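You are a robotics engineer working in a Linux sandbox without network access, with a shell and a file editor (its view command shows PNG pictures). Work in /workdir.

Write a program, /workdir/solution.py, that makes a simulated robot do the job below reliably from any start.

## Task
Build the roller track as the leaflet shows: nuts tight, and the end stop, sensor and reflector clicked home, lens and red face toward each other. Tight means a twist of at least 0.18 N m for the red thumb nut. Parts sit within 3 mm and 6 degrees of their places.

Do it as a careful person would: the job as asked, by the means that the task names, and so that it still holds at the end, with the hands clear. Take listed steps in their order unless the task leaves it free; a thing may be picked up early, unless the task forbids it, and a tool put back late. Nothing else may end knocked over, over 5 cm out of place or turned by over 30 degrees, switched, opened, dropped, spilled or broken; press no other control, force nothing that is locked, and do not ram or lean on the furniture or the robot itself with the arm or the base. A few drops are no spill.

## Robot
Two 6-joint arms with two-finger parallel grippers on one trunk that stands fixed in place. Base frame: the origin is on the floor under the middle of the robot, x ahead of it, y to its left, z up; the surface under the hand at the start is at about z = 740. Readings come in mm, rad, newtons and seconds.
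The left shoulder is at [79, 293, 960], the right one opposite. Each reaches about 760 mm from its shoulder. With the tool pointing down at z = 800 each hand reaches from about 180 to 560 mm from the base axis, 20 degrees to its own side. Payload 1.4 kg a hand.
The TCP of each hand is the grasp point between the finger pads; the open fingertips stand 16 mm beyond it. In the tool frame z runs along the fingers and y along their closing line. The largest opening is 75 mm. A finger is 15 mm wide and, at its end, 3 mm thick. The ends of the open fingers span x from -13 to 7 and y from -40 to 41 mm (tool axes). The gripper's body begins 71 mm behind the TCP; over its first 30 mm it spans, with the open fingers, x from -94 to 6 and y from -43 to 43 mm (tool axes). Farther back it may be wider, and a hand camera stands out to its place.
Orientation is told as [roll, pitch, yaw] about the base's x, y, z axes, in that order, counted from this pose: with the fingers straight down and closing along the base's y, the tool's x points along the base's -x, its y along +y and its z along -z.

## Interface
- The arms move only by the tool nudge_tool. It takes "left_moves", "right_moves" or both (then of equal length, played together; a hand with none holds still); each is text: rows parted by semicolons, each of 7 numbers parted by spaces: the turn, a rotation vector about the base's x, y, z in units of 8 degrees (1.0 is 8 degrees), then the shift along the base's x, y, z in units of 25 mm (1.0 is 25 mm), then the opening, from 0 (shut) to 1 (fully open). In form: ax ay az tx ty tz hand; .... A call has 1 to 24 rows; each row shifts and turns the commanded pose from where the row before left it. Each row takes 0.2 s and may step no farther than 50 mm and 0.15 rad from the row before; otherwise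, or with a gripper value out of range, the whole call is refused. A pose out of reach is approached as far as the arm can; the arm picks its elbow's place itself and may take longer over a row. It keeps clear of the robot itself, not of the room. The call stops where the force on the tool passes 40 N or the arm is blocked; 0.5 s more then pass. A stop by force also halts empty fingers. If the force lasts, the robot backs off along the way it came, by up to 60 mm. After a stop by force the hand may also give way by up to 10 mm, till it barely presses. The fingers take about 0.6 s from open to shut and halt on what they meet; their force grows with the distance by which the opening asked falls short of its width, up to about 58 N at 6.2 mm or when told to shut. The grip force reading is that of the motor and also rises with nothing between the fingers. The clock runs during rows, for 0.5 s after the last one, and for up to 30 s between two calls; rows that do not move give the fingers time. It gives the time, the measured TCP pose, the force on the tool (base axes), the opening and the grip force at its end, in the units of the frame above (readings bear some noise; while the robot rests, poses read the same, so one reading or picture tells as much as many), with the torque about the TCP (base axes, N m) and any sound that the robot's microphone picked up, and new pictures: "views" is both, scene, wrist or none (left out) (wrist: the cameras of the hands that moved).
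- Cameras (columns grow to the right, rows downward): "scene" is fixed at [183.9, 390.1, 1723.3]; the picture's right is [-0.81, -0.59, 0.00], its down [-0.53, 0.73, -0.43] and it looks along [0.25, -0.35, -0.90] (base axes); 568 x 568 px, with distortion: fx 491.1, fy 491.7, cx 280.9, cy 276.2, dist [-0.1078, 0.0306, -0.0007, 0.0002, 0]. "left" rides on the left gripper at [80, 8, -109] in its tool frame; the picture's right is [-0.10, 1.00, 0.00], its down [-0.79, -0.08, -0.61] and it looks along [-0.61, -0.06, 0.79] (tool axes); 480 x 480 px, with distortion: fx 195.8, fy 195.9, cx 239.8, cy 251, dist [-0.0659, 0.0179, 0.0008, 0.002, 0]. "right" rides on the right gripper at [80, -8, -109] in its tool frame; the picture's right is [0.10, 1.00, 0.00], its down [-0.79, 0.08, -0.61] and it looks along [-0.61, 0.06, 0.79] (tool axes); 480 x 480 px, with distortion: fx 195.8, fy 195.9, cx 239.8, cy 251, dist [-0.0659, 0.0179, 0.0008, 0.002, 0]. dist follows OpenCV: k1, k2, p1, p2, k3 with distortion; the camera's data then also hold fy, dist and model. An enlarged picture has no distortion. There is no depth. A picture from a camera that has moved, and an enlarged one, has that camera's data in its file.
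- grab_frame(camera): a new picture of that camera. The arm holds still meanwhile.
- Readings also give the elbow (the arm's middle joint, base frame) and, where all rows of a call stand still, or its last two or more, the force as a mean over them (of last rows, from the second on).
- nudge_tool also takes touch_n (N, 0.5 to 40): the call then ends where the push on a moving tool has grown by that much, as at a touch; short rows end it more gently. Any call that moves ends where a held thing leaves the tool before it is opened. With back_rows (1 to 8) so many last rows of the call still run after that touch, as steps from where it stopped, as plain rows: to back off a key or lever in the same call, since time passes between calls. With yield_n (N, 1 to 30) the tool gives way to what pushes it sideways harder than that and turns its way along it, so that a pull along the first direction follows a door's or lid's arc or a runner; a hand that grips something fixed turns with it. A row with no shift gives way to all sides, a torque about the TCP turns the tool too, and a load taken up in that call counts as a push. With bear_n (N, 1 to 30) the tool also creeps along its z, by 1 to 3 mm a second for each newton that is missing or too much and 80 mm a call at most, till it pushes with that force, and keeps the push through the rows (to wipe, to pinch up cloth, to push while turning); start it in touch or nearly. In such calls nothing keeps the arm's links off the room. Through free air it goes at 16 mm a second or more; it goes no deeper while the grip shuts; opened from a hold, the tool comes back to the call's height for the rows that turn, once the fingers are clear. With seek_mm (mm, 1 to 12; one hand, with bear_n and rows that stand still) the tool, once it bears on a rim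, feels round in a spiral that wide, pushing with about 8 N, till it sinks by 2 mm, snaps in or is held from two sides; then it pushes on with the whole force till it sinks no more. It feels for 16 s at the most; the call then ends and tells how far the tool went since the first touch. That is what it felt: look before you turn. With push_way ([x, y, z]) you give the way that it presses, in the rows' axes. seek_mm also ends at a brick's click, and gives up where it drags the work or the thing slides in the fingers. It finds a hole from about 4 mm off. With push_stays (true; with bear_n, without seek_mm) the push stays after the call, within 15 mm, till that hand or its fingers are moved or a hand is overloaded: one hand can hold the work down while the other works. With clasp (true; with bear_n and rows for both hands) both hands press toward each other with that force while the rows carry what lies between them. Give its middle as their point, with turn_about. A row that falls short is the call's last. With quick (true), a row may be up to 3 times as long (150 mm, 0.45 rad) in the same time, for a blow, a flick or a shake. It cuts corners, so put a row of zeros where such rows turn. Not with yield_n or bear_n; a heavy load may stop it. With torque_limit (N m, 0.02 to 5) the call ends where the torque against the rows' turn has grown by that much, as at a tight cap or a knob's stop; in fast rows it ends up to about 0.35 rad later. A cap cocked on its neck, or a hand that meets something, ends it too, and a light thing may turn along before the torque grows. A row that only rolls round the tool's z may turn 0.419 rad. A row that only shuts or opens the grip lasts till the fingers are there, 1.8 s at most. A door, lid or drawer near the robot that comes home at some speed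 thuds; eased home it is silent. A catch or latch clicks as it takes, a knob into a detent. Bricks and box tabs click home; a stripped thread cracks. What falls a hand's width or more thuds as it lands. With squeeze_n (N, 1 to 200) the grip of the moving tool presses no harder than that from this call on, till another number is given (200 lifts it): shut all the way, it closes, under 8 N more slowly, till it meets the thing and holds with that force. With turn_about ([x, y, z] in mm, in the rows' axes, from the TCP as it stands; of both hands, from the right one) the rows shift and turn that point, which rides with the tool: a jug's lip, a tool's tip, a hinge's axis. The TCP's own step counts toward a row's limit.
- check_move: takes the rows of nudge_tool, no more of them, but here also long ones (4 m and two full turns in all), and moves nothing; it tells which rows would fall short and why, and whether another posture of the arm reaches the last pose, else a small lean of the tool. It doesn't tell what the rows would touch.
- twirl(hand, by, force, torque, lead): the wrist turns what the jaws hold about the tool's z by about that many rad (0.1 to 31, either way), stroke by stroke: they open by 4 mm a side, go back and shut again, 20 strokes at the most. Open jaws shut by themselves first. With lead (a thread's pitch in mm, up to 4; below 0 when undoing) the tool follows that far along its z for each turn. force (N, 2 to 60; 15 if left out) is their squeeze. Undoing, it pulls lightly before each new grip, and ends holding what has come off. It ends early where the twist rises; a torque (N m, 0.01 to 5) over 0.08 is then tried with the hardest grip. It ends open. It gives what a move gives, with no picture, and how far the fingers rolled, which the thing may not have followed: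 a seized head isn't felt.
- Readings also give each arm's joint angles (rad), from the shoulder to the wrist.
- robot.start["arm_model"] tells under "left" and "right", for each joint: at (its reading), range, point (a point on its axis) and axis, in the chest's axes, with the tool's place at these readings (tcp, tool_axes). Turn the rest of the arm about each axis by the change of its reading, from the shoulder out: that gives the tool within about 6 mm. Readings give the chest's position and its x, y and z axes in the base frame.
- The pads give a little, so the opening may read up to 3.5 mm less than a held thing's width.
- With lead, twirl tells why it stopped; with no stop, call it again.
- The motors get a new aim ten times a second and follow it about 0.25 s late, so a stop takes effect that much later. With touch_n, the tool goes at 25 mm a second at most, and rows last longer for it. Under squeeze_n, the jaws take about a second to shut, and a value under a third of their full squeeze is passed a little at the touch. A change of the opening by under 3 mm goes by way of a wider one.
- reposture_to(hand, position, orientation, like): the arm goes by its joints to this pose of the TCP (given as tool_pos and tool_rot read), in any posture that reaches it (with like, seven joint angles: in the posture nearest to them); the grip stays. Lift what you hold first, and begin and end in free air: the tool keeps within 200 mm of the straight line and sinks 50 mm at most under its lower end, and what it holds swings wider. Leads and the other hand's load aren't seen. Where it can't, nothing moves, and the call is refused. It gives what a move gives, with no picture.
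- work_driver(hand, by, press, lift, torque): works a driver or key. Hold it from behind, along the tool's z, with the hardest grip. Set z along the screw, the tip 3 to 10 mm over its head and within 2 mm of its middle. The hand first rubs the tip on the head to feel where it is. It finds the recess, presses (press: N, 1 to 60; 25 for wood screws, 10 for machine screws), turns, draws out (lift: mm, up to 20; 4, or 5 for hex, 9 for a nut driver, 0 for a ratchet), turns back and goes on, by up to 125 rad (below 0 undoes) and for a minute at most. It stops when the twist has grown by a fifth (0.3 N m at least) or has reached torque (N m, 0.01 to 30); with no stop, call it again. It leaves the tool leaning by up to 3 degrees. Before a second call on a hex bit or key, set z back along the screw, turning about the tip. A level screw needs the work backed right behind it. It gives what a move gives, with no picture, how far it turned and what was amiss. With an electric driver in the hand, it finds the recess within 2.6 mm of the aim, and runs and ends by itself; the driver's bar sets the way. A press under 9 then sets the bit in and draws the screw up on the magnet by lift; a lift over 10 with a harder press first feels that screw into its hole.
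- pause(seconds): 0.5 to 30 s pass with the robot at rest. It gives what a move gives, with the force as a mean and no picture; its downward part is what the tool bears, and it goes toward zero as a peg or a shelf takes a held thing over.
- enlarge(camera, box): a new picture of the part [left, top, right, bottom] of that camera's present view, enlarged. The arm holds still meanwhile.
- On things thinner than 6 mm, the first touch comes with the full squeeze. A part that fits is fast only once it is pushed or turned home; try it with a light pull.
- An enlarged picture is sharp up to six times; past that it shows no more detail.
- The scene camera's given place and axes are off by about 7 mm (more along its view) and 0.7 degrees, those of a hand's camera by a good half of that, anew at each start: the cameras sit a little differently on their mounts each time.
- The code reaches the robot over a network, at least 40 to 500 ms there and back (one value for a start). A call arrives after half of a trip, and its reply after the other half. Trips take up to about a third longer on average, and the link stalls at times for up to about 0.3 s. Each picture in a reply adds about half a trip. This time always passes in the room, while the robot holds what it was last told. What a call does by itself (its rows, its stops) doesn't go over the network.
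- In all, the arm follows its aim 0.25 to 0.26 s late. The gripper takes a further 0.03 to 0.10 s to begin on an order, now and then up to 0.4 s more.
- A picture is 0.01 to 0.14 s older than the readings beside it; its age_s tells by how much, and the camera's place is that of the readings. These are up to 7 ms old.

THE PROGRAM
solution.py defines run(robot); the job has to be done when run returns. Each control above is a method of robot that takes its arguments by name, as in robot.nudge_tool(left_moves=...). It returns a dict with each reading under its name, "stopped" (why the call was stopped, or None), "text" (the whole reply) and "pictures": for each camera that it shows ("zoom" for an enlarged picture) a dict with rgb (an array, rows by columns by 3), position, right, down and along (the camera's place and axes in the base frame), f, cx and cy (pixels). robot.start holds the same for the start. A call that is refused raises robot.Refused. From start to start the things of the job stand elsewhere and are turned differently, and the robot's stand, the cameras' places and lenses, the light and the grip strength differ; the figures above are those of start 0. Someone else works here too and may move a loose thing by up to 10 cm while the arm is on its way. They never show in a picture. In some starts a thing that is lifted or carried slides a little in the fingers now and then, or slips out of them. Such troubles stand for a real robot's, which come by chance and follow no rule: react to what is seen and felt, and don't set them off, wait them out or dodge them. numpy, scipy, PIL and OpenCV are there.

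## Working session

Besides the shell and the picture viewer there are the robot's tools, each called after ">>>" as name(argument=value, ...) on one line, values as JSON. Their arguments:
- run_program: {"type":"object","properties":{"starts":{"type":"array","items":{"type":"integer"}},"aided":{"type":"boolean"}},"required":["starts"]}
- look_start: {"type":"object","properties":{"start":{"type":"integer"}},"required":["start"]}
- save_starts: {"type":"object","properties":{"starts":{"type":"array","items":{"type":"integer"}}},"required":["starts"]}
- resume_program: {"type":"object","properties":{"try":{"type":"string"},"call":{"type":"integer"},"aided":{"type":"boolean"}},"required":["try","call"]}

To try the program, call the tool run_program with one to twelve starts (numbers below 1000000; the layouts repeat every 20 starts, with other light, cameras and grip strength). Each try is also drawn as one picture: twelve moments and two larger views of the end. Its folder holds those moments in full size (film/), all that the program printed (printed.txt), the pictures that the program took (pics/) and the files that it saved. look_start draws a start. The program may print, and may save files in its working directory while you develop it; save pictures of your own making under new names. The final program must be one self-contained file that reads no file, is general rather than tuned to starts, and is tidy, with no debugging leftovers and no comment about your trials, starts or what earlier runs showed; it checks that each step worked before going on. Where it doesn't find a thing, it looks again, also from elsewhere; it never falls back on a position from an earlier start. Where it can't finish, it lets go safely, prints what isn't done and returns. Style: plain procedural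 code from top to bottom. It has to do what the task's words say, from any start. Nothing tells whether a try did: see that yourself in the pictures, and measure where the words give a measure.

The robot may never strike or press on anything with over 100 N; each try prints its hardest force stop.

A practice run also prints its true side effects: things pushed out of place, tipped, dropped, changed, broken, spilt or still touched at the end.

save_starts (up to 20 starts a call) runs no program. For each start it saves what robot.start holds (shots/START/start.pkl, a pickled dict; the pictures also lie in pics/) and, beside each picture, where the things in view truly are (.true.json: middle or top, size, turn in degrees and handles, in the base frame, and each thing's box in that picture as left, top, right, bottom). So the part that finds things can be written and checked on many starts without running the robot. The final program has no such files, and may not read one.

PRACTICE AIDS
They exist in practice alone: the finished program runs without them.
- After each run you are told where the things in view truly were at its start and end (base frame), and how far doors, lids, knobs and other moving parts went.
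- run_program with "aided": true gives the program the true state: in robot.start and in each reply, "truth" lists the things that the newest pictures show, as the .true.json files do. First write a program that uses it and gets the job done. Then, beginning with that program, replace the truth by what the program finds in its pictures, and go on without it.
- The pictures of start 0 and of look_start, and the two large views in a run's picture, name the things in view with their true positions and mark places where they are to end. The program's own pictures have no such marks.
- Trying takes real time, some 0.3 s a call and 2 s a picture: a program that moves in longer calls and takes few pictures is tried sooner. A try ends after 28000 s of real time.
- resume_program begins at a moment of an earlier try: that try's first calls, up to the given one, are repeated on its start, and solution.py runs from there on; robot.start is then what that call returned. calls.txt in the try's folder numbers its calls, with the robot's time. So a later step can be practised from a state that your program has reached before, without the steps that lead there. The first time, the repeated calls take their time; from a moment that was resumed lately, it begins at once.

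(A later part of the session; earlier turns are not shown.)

View /workdir/tmp/m.png

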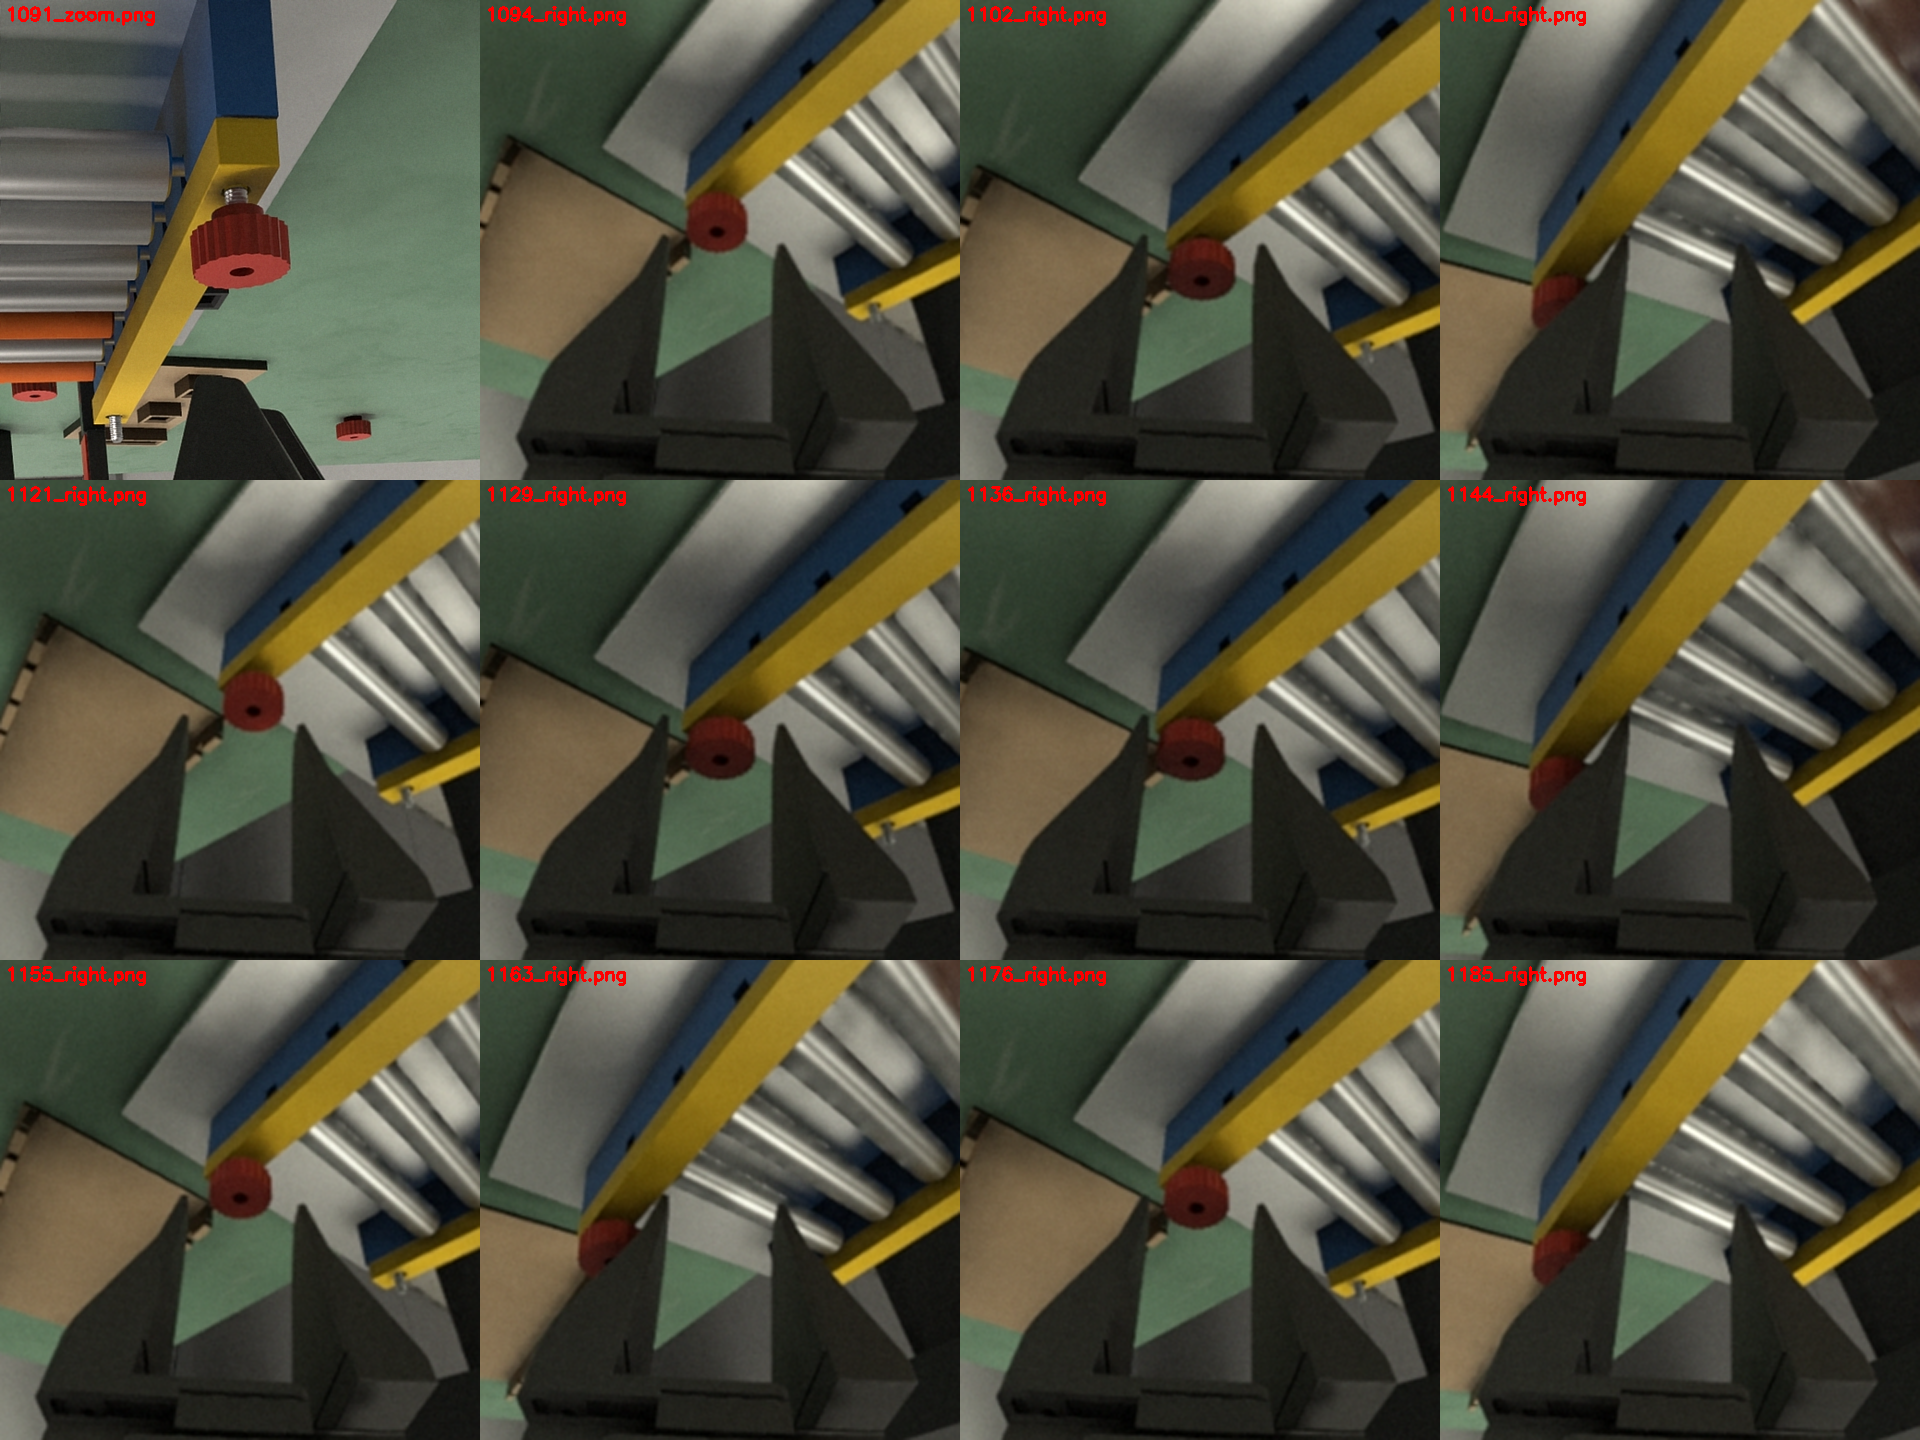

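View /workdir/tmp/m2.png

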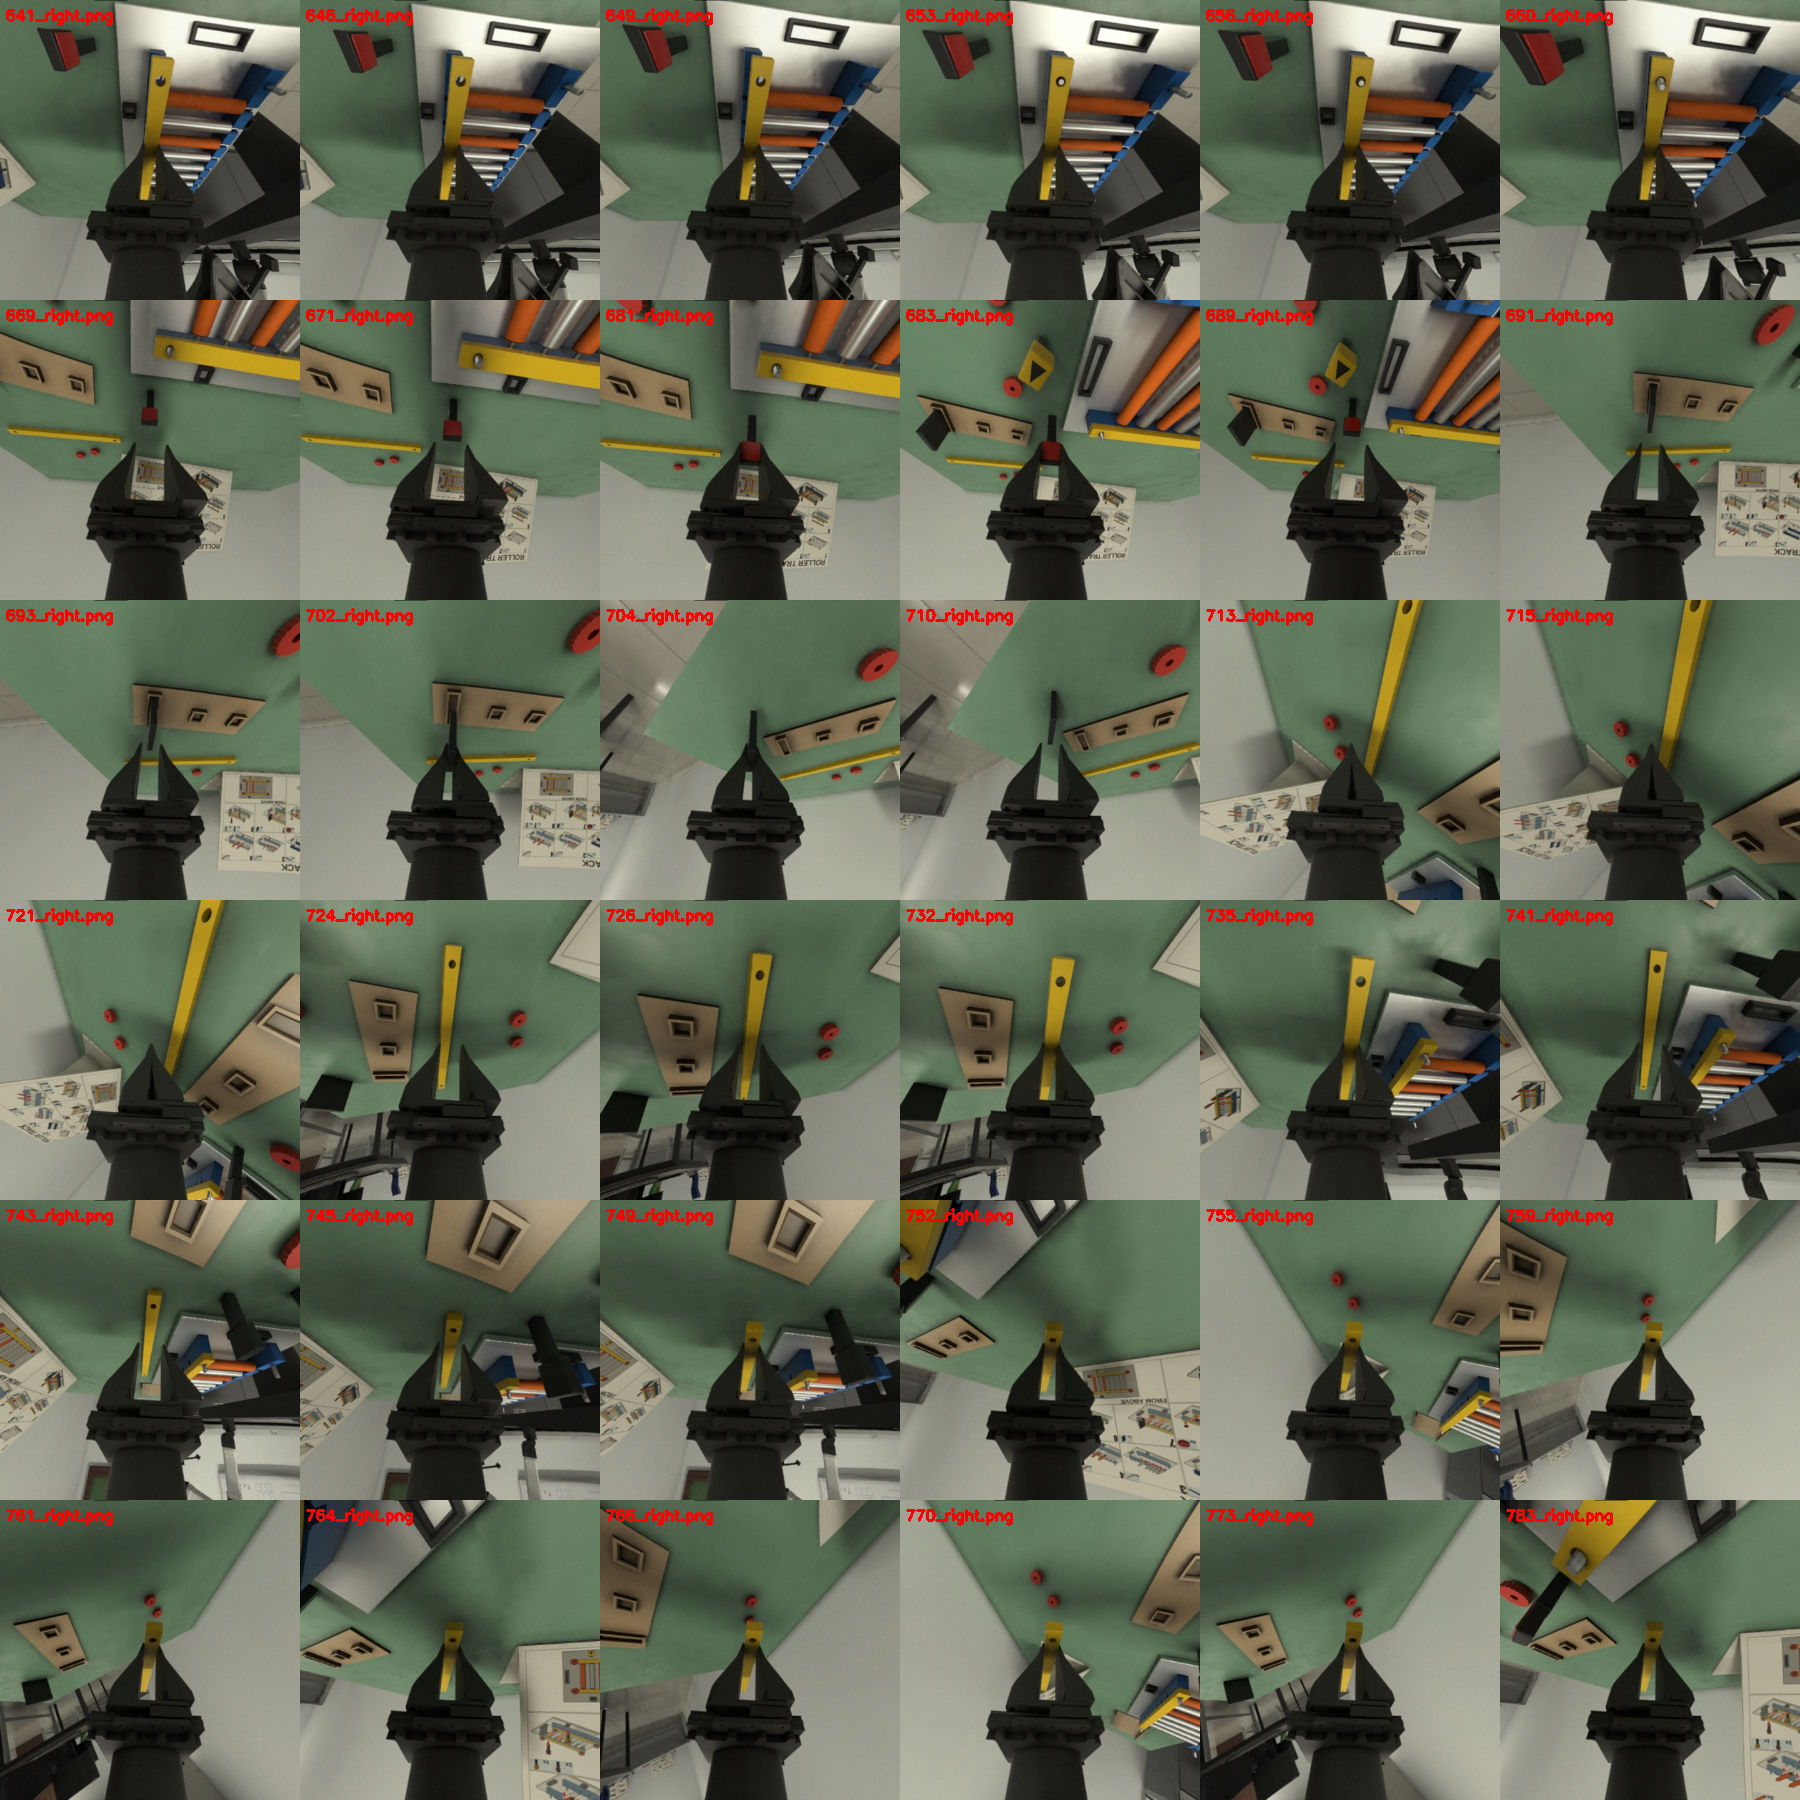

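```bash
cd /workdir; cat src/h_plan.py
```

```text
# ---------------------------------------------------------------- planning grips and places

def clearance(model, points):
    """About the least distance from the points to a model; below zero inside it."""
    least = 1e3
    for solid in model['solids']:
        near = points[((points - solid['centre']) ** 2).sum(1) < (solid['reach'] + 45) ** 2]
        if len(near) and 'planes' in solid:
            least = min(least, (near @ solid['planes'][:, :3].T + solid['planes'][:, 3]).max(1).min())
        elif len(near):
            along = (near - solid['centre']) @ solid['axis']
            out = np.linalg.norm(near - solid['centre'] - along[:, None] * solid['axis'], axis=1)
            least = min(least, np.maximum(np.abs(along) - solid['half'], out - solid['radius']).min())
    return least


def room(model, T, but=()):
    """How near a model at the pose T comes to each thing round it."""
    points, gaps = apply(T, model['points'][::4]), {}
    for name in things():
        if name not in but:
            pose, shape = where(name), frames[name]['model']
            theirs = apply(pose, shape['points'][::4])
            if np.all(theirs.min(0) < points.max(0) + 45) and np.all(theirs.max(0) > points.min(0) - 45):
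                gaps[name] = min(clearance(shape, apply(inverse(pose), points)), clearance(model, apply(inverse(T), theirs)))
    return gaps


def hand_room(T, opening, but, lift=90):
    """How near the hand comes to each thing on its way down to the tool pose T; what tips easily counts as nearer."""
    model = gripper_model(opening)
    gaps = {'table': apply(T, model['points'])[:, 2].min() - where('table')[2, 3]}
    for height in np.arange(0, lift + 1, 30):
        for name, distance in room(model, out_of(T, height), but).items():
            gaps[name] = min(distance - 10 * (name in POSTS), gaps.get(name, 1e3))
    return gaps


def make_grip(point, turn, pitch, back, width, final=False, cost=0.0, spare=6):
    """A way to hold a thing at a point of it, which lies by back beyond the TCP."""
    pose = shift(*point) @ rot_z(turn) @ rot_y(-pitch) @ TOOL_DOWN @ shift(0, 0, -back)
    return {'taken': pose, 'held': pose, 'pitch': pitch, 'width': width, 'opening': width + 2 * spare,
            'loose': width + 2 * spare, 'final': final, 'cost': cost + (pitch / 50) ** 2}


def bar_grips(height, back, offset):
    """Across a rail or strip; the final ones leave a hole in sight of the hand's camera."""
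    grips = [make_grip((-offset * way, 0, height), 90 - 90 * way, pitch, back, 16, True) for way in (1, -1) for pitch in range(0, 41, 10)]
    return grips + [make_grip((x, 0, height), turn, pitch, back, 16, cost=0.5 + abs(x) / 40)
                    for x in (0, 30, -30, 60, -60) for turn in (0, 180) for pitch in (0, 15, 30, 40, 50)]


def tooth_grips(teeth, pitches, back=13, cost=1.0):
    """With the fingers in the notches on both sides of a rail's tooth."""
    return [make_grip((x, 0, 32), turn, pitch, back, 25.8, cost=cost + abs(x) / 40, spare=1.3)
            for x in teeth for turn in both(90) for pitch in pitches]


def rail_grips():
    """Rails that are too far to take across are fetched by a tooth, the farthest by its near half."""
    teeth = NOTCHES[1:] - 16
    return bar_grips(22, 6, 30) + tooth_grips(teeth, (*range(0, 61, 5), 63, 66)) + tooth_grips(teeth, (64, 67, 70), 18, 3)


def strip_grips():
    """A strip that is just too far is taken with the hand leaning a little; it turns flat to the pads."""
    grips = bar_grips(8, 12, 48)
    bases = [grip for grip in grips if grip['final'] and grip['pitch'] <= 20]
    bases += [make_grip((x, 0, 8), turn, pitch, 12, 16, cost=2) for x in (0, 90, -90) for turn in (0, 180) for pitch in (0, 15)]
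    for grip, lean in product(bases, (-13, -7, 7, 13)):
        held = shift(0, 0, abs(lean) / 9) @ grip['held']
        grips.append({**grip, 'held': held, 'taken': shift(0, 0, 8) @ rot_x(lean) @ shift(0, 0, -8) @ held, 'opening': 25,
                      'cost': grip['cost'] + abs(lean) / 4})
    return grips


def nut_grips():
    return [make_grip((0, 0, 9.5), turn, pitch, 11, 25.4, pitch <= 30) for turn in range(0, 360, 15) for pitch in (0, 15, 30, 40, 47, 52)]


def roller_grips():
    """A roller is round, so the hand may lean aside by more when it sets it down than when it takes it."""
    grips = [make_grip((0, 0, 0), turn, pitch, back, 18, True, (back - 7) / 3, 3.5)
             for turn in (0, 180) for pitch in (0, 10, 20, 30) for back in (7, 11)]
    return [{**grip, 'taken': rot_x(before) @ grip['held'], 'held': rot_x(after) @ grip['held'], 'loose': 22.5,
             'cost': grip['cost'] + (before / 25) ** 2 + (after / 30) ** 2}
            for grip in grips for before in (0, 15, -15) for after in range(-30, 31, 10)]


def post_grips(point, widths, skews=(0,)):
    """Round the head of a standing thing, whose widths across the ways of closing are given; it turns flat to the pads.

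    The other hand's camera sees best how it sits in the fingers if they close along its y."""
    grips = [make_grip(point, turn, pitch, 6, width, pitch <= 30, turn % 180 / 90, 7) for turn, width in widths.items()
             for pitch in (0, 10, 20, 30, 45, 55, 65, 72)]
    return [{**grip, 'taken': rot_z(skew) @ grip['held'], 'opening': grip['opening'] + abs(skew) / 4, 'cost': grip['cost'] + abs(skew) / 10}
            for grip in grips for skew in skews]


GRIPS = {'rail': rail_grips(), 'strip': strip_grips(), 'nut': nut_grips(), 'steel': roller_grips(), 'orange': roller_grips(),
         'sensor': post_grips((0, 0, 66), {0: 20, 180: 20, 90: 22.8, -90: 22.8}, (0, 15, -15, 30, -30)),
         'reflector': post_grips((0.5, 0, 68), {0: 22.8, 180: 22.8, 90: 10.7, -90: 10.7}),
         'stop': post_grips((0, 0, 48), {0: 8, 180: 8})}


def side_grips(middle, back, width, spare):
    """Across a rail or strip that lies on its side; middle is the height of its middle when upright."""
    grips = [make_grip((x, 0, 1), turn, pitch, back, width, cost=abs(x) / 40, spare=spare)
             for x in (16, -16, 48, -48) for turn in (0, 180) for pitch in (0, 15, 30, 40)]
    return [{**grip, 'taken': T @ grip['taken'], 'held': T @ grip['held']}
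            for grip in grips for T in (shift(0, 0, middle) @ rot_x(roll) for roll in both(90))]


def slant_grips(point, widths, pitches, backs):
    """From the side or from below, and only as deep as the table allows."""
    return [{**make_grip(point, turn, pitch, back, width), 'cost': back / 4 - 2}
            for turn, width in widths.items() for pitch in pitches for back in backs]


# For things that have fallen over: further grips, tilts from which they drop upright, and tilts halfway to upright.
SLANTS = [sign * pitch for sign in (1, -1) for pitch in (42, 50, 58, 66, 78, 90, 105)]
ODD_GRIPS = {'rail': tooth_grips((-48, -16, 16, 48), (-55, -50, -45, -40, -30, -15, 55, 60, 66), 14) + side_grips(17, 11, 34, 6),
             'strip': side_grips(6, 13, 12, 3), 'steel': [], 'orange': [],
             'nut': slant_grips((0, 0, 9), {90: 25.4, -90: 25.4}, range(-180, 180, 6), (11, 14.5)),
             'sensor': slant_grips((0, 0, 66), {0: 20, 180: 20, 90: 22.8, -90: 22.8}, SLANTS, (11,)),
             'reflector': slant_grips((0.5, 0, 68), {0: 22.8, 180: 22.8, 90: 10.7, -90: 10.7}, SLANTS, (11, 15.5)),
             'stop': slant_grips((0, 0, 46), {90: 50, -90: 50}, SLANTS, (11, 16.5)) + slant_grips((0, 0, 46), {0: 8, 180: 8}, SLANTS, (8,))}
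ODD_GRIPS['rail'] += [{**grip, 'taken': T @ grip['taken'], 'held': T @ grip['held']}
                      for grip in bar_grips(22, 6, 30) for T in [shift(0, 0, RAIL_HEIGHT) @ rot_x(180)] if not grip['final']]
ODD_GRIPS['nut'] += [{**grip, 'taken': rot_z(turn) @ grip['held']}
                     for grip in ODD_GRIPS['nut'] if 130 < abs(grip['pitch']) < 145 for turn in range(20, 180, 20)]
LEANING = {'rail': 12, 'strip': 38, 'nut': 20}
HALFWAY = {'rail': (90, 125), 'strip': (90,), 'nut': (98,), 'stop': (90,), 'sensor': (90,), 'reflector': (90,)}
RAKE_GRIPS = [make_grip((-100 * way, 0, 8), 90 - 90 * way, pitch, 12, 16) for way in (1, -1) for pitch in range(10, 51, 5)]


def hand_height(tools, opening):
    """How high the hand's lowest corner is over the table, at a tool pose or each of a stack."""
    corners = np.vstack([solid['corners'] for solid in gripper_model(opening)['solids']])
    return (tools[..., 2, :3] @ corners.T).min(-1) + tools[..., 2, 3] - where('table')[2, 3]


def hold_costs(hand, poses, grips, how, lift=25):
    """For each pose of a thing and each grip, how awkward it is to have the thing 'taken' or 'held' there and above."""
    tools = np.array(poses)[:, None] @ np.array([grip[how] for grip in grips])
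    costs = np.maximum(strain(hand, tools), strain(hand, shift(0, 0, lift) @ tools)) + [grip['cost'] / 2 for grip in grips]
    for k, grip in enumerate(grips):
        costs[hand_height(tools[:, k], grip['opening' if how == 'taken' else 'loose']) <= 0.5, k] = np.inf
    return costs


def holdable(name, pose, grip, how):
    return min(hand_room(pose @ grip[how], grip['opening' if how == 'taken' else 'loose'], [name]).values()) > 0.5


def holds(name, poses, grips, how, lift, most):
    """Ways to hold a thing at any of these poses, as (cost, hand, grip): the best first, and at most so many of a pitch."""
    options = []
    for hand in HANDS:
        costs = hold_costs(hand, poses, grips, how, lift)
        options += [(costs[:, k].min(), hand, grip, poses[costs[:, k].argmin()]) for k, grip in enumerate(grips)]
    found = []
    for cost, hand, grip, pose in sorted(options, key=lambda option: option[0]):
        alike = sum(option[1] == hand and option[2]['pitch'] == grip['pitch'] for option in found)
        if cost < np.inf and alike < most and holdable(name, pose, grip, how):
            found.append((cost, hand, grip))
    return found


def blocking(name, grips):
    """The loose things that are in the way of the best grip on a thing."""
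    costs = np.min([hold_costs(hand, [where(name)], grips, 'taken')[0] for hand in HANDS], axis=0)
    for k in np.argsort(costs)[:np.isfinite(costs).sum()]:
        met = [thing for thing, distance in hand_room(where(name) @ grips[k]['taken'], grips[k]['opening'], [name]).items() if distance <= 0.5]
        if met and movable(met):
            return met
    return []


def has_fallen(name):
    return kind_of(name) not in ROLLERS and bool(where(name)[2, 2] < 0.9)


def final_grips(name):
    return [grip for grip in GRIPS[kind_of(name)] if grip['final']]


def direct_plan(name, endings, pose, limit):
    """The hand and grip that take a thing from this pose straight to one of the endings, or None."""
    firsts = np.array([hold_costs(hand, [pose], [grip], 'taken')[0, 0] for _, hand, grip in endings])
    for k in np.argsort(firsts + [2 * ending[0] for ending in endings]):
        if firsts[k] < limit and holdable(name, pose, endings[k][2], 'taken'):
            return endings[k][1:]
    return None


def lowest_of(name, pose):
    return apply(pose, MODELS[kind_of(name)]['points'])[:, 2].min()


def aloft(name, pose):
    """Whether a thing at this pose is up on the plate or on what is built there."""
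    return lowest_of(name, pose) > where('table')[2, 3] + 6


def on_plate(name):
    return np.all(np.abs(apply(relative(name, 'plate'), frames[name]['model']['points'])[:, :2]) < (165, 103), axis=1).any()


def resting(name, tilts):
    """A thing's poses on the table with these tilts to either side; upright if there are none."""
    axes = (rot_x, rot_y) if name in ('sensor', 'reflector') else (rot_x,)
    poses = [axis(sign * tilt) for tilt in tilts for axis in axes for sign in (1, -1)] or [np.eye(4)]
    return [shift(0, 0, where('table')[2, 3] - lowest_of(name, pose) + 2 * (0.1 < abs(pose[2, 2]) < 0.99)) @ pose for pose in poses]


def spots(name, tilts):
    """Poses in which a thing might be set down: upright, or else with one of these tilts."""
    if kind_of(name) in ROLLERS:
        return np.array([pose @ rot_z(turn) for pose in free_notches(name, 'cradle') for turn in (0, 180)])
    turns, rests = range(0, 360, 15), resting(name, tilts)
    poses = [shift(x, y) @ T for T in [rot_z(turn) @ rest for turn in turns for rest in rests]
             for x in range(310, 680, 20) for y in range(-560, 561, 10 * len(rests) + 10)]
    if kind_of(name) == 'rail':
        poses += [where('plate') @ shift(-5, y, PLATE_TOP - where('table')[2, 3]) @ rot_z(turn) @ rest
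                  for y in (0, 15, -15, -30) for turn in (0, 180) for rest in rests]
    strips = [thing for thing in session['fitted'] if kind_of(thing) == 'strip']
    if kind_of(name) == 'nut' and len(strips) == 2 and not has_fallen(name):
        poses += [where(strip) @ shift(x, 0, STRIP_HEIGHT) @ rot_z(turn) for strip in strips for x in range(-80, 81, 20) for turn in turns]
    return np.array(poses)


def free_spot(name, pose, keep_out):
    """Whether a thing can lie at this pose, well clear of others and of the spaces keep_out."""
    model = frames[name]['model']
    if any(clearance(space, apply(pose, model['points'][::4])) < 30 for space in keep_out):
        return False
    if aloft(name, pose):
        return min(room(model, shift(0, 0, 20) @ pose, [name]).values(), default=1e3) > 12
    return on_the_table(apply(pose, model['points'][::4]), 20).all() and min(room(model, pose, [name]).values(), default=1e3) > 22


def best_spot(name, beginnings, endings, keep_out=(), tilts=()):
    """The hand, grip and spot to set a thing down with one of the beginnings, so that one of the endings, if any, can take it up."""
    poses, tested = spots(name, tilts), {}
    firsts, seconds = (np.array([cost + hold_costs(hand, poses, [grip], how)[:, 0] for cost, hand, grip in options] or [np.zeros(len(poses))])
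                       for options, how in ((beginnings, 'held'), (endings, 'taken')))
    totals = firsts.min(0) + seconds.min(0) + np.linalg.norm(poses[:, :3, 3] - where(name)[:3, 3], axis=1) / 400
    for k in np.argsort(totals)[:np.isfinite(totals).sum()]:
        key = (*poses[k, :3, 3], 0 if kind_of(name) == 'nut' else round(yaw_of(poses[k])) % 180, *poses[k, :2, 2].round(1))
        if key not in tested:
            tested[key] = free_spot(name, poses[k], keep_out)
        _, hand, grip = beginnings[firsts[:, k].argmin()]
        if tested[key] and holdable(name, poses[k], grip, 'held'):
            if not endings or holdable(name, poses[k], endings[seconds[:, k].argmin()][2], 'taken'):
                return hand, grip, poses[k]
    return None


def any_grip(grips):
    return [(0, hand, grip) for hand in HANDS for grip in grips]


def parking(name, beginnings, endings=(), keep_out=()):
    """A hand, grip and spot for a thing: where the endings can take it, or else upright anywhere, or else nearer to upright."""
    kind, anywhere = kind_of(name), any_grip(final_grips(name))
    plan = endings and best_spot(name, beginnings, endings, keep_out) or best_spot(name, beginnings, anywhere, keep_out)
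    if plan or not has_fallen(name):
        return plan
    leaning = [LEANING[kind]] if kind in LEANING else []
    samples = spots(name, leaning)[::7]
    righting = [(0, hand, grip) for _, hand, grip in any_grip(ODD_GRIPS[kind]) if np.array_equal(grip['taken'], grip['held'])
                and np.mean(hold_costs(hand, samples, [grip], 'held') < np.inf) > 0.005]
    return (leaning and best_spot(name, beginnings, (), keep_out, leaning)
            or best_spot(name, beginnings, righting, keep_out, HALFWAY[kind][:1])
            or where(name)[2, 2] < -0.5 and best_spot(name, beginnings, (), keep_out, HALFWAY[kind][-1:]))


def lookouts(hand, tool, bodies, targets):
    """Poses of the other hand from which its camera sees the targets across the view of this hand's camera, the best first."""
    eyes, poses = camera_poses(other(hand), targets.mean(0), (22, 28, 34, 42, 50, 62), (280, 330, 380, 440))
    scores = 0
    for target in targets:
        shown = [cast_rays(unit(eyes - point), [(model, shift(*-point) @ T) for model, T in bodies])[3] < 0
                 for point in target + np.array([(0, 0, -8), (0, 0, -4), (15, 0, 0), (-15, 0, 0), (0, 15, 0), (0, -15, 0)])]
        across = np.linalg.norm(np.cross(unit(eyes - target), unit(apply(tool, (80, 0, -109)) - target)), axis=1)
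        scores = scores + np.sqrt(np.mean(shown, axis=0) * 300 / np.linalg.norm(eyes - target, axis=1)) * across / len(targets)
    return poses[np.argsort(0.08 * strain(other(hand), poses) - scores)]


def space_over(points, margin=0):
    """A model, in the base frame, of the space over the outline of these points."""
    model, outline = new_model(), points[ConvexHull(points[:, :2]).vertices, :2]
    outline += margin * unit(outline - outline.mean(0))
    add_hull(model, [(x, y, TABLE + z) for x, y in outline for z in (-20, 100)], GREY)
    return {**model, 'points': points}


def swept(name, goal, margin=0):
    """The space that a thing passes through as it slides to the pose goal."""
    return space_over(np.vstack([apply(T, frames[name]['model']['points']) for T in (where(name), goal)]), margin)


def movable(names):
    return all(name in LOOSE + POSTS and name not in session['fitted'] for name in names)


def hindering(tool, name):
    """What shut fingertips at a thing would meet besides it."""
    return [thing for thing, distance in hand_room(tool, 0, [name], 30).items() if distance < (0.5 if thing == 'table' else 4)]


def drag_plans(name):
    """Ways to draw a far strip or rail nearer with shut fingertips, the best first, as (hand, tool pose, way).

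    It is hooked from behind; a lying rail may also be pressed on its top.  An upright rail is pressed on its top's
    far edge and has to go aslant lest it tips; a strip on its side is pressed on top so that it does tip."""
    pose, plans, pitches = where(name), [], np.arange(8, 72, 3)
    points = apply(pose, frames[name]['model']['points'])
    middle = (points.min(0) + points.max(0)) / 2
    top = np.r_[middle[:2], points[:, 2].max() + 2]
    for hand in HANDS:
        inward, across = toward_shoulder(hand, pose), unit(np.cross(UP, pose[:3, 0]))
        across *= np.sign(across @ inward)
        beyond = -(np.ptp(points @ across) / 2 + 5) * across
        ways, back, tips = [across], across, [middle + beyond, top + 0.3 * beyond]
        if kind_of(name) == 'rail' and not has_fallen(name):
            ways, back, tips = [unit(across + 1.7 * sign * pose[:3, 0]) for sign in (1, -1)], inward, [top + beyond + 16 * pose[:3, 0]]
        if kind_of(name) == 'strip':
            tips = [top] if has_fallen(name) else tips[:1]
        for (rank, tip), roll in product(enumerate(tips), both(90)):
            tools = [tool_pose(tip, np.degrees(np.arctan2(-back[1], -back[0])), pitch, roll) @ shift(0, 0, -16) for pitch in pitches]
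            costs = strain(hand, np.array(tools)) + (pitches / 50) ** 2 + 2.5 * rank
            usable = [k for k in np.nonzero(costs < np.inf)[0][:7] if movable(hindering(tools[k], name))]
            for k in {*usable[:1], *sorted(usable, key=lambda k: costs[k])[:1]}:
                plans += [(costs[k] - 2 * way @ inward, hand, tools[k], way) for way in ways]
    return [plan[1:] for plan in sorted(plans, key=lambda plan: plan[0])]


def too_far(nut):
    return not has_fallen(nut) and min(hold_costs(hand, [where(nut)], GRIPS['nut'], 'taken').min() for hand in HANDS) > 2.3


def rake_plans(name, stick):
    """Ways to draw a far nut nearer with the end of a strip, the best first.

    Each is a cost, a hand, its grip, the strip's pose, the stroke, and the things that are in the way."""
    plans, found = [], []
    for hand, heading, side, grip, length in product(HANDS, range(0, 360, 6), (1, -1), RAKE_GRIPS, (45, 80)):
        far_end = -np.sign(grip['held'][0, 3])
        pose = shift(*where(name)[:3, 3]) @ rot_z(heading) @ shift(-108 * far_end, -27 * side, 3)
        stroke = length * side * pose[:3, 1]
        gain = stroke @ toward_shoulder(hand, where(name))
        if gain > 0.45 * length and reach_of(hand, (pose @ grip['held'])[:3, 3]) < 700:
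            cost = hold_costs(hand, [pose, shift(*stroke) @ pose], [grip], 'held').max()
            plans += [(cost - gain / 20, hand, grip, pose, stroke)] * bool(cost < np.inf)
    for cost, hand, grip, pose, stroke in sorted(plans, key=lambda plan: plan[0]):
        gaps = [room(MODELS['strip'], shift(*k * stroke) @ pose, [name, stick]) for k in (0, 0.5, 1)]
        gaps += [hand_room(shift(*k * stroke) @ pose @ grip['held'], 16, [stick], 0) for k in (0, 1)]
        gaps += [{thing: distance - 15 for thing, distance in room(MODELS['nut'], shift(*stroke) @ where(name), [name, stick]).items()}]
        met = sorted({thing for near in gaps for thing, distance in near.items() if distance < 5 and thing != 'table'})
        if movable(met) and not any(kind_of(thing) == 'nut' and too_far(thing) for thing in met):
            found.append((cost + 5 * len(met), hand, grip, pose, stroke, met))
    return sorted(found, key=lambda plan: plan[0])
```

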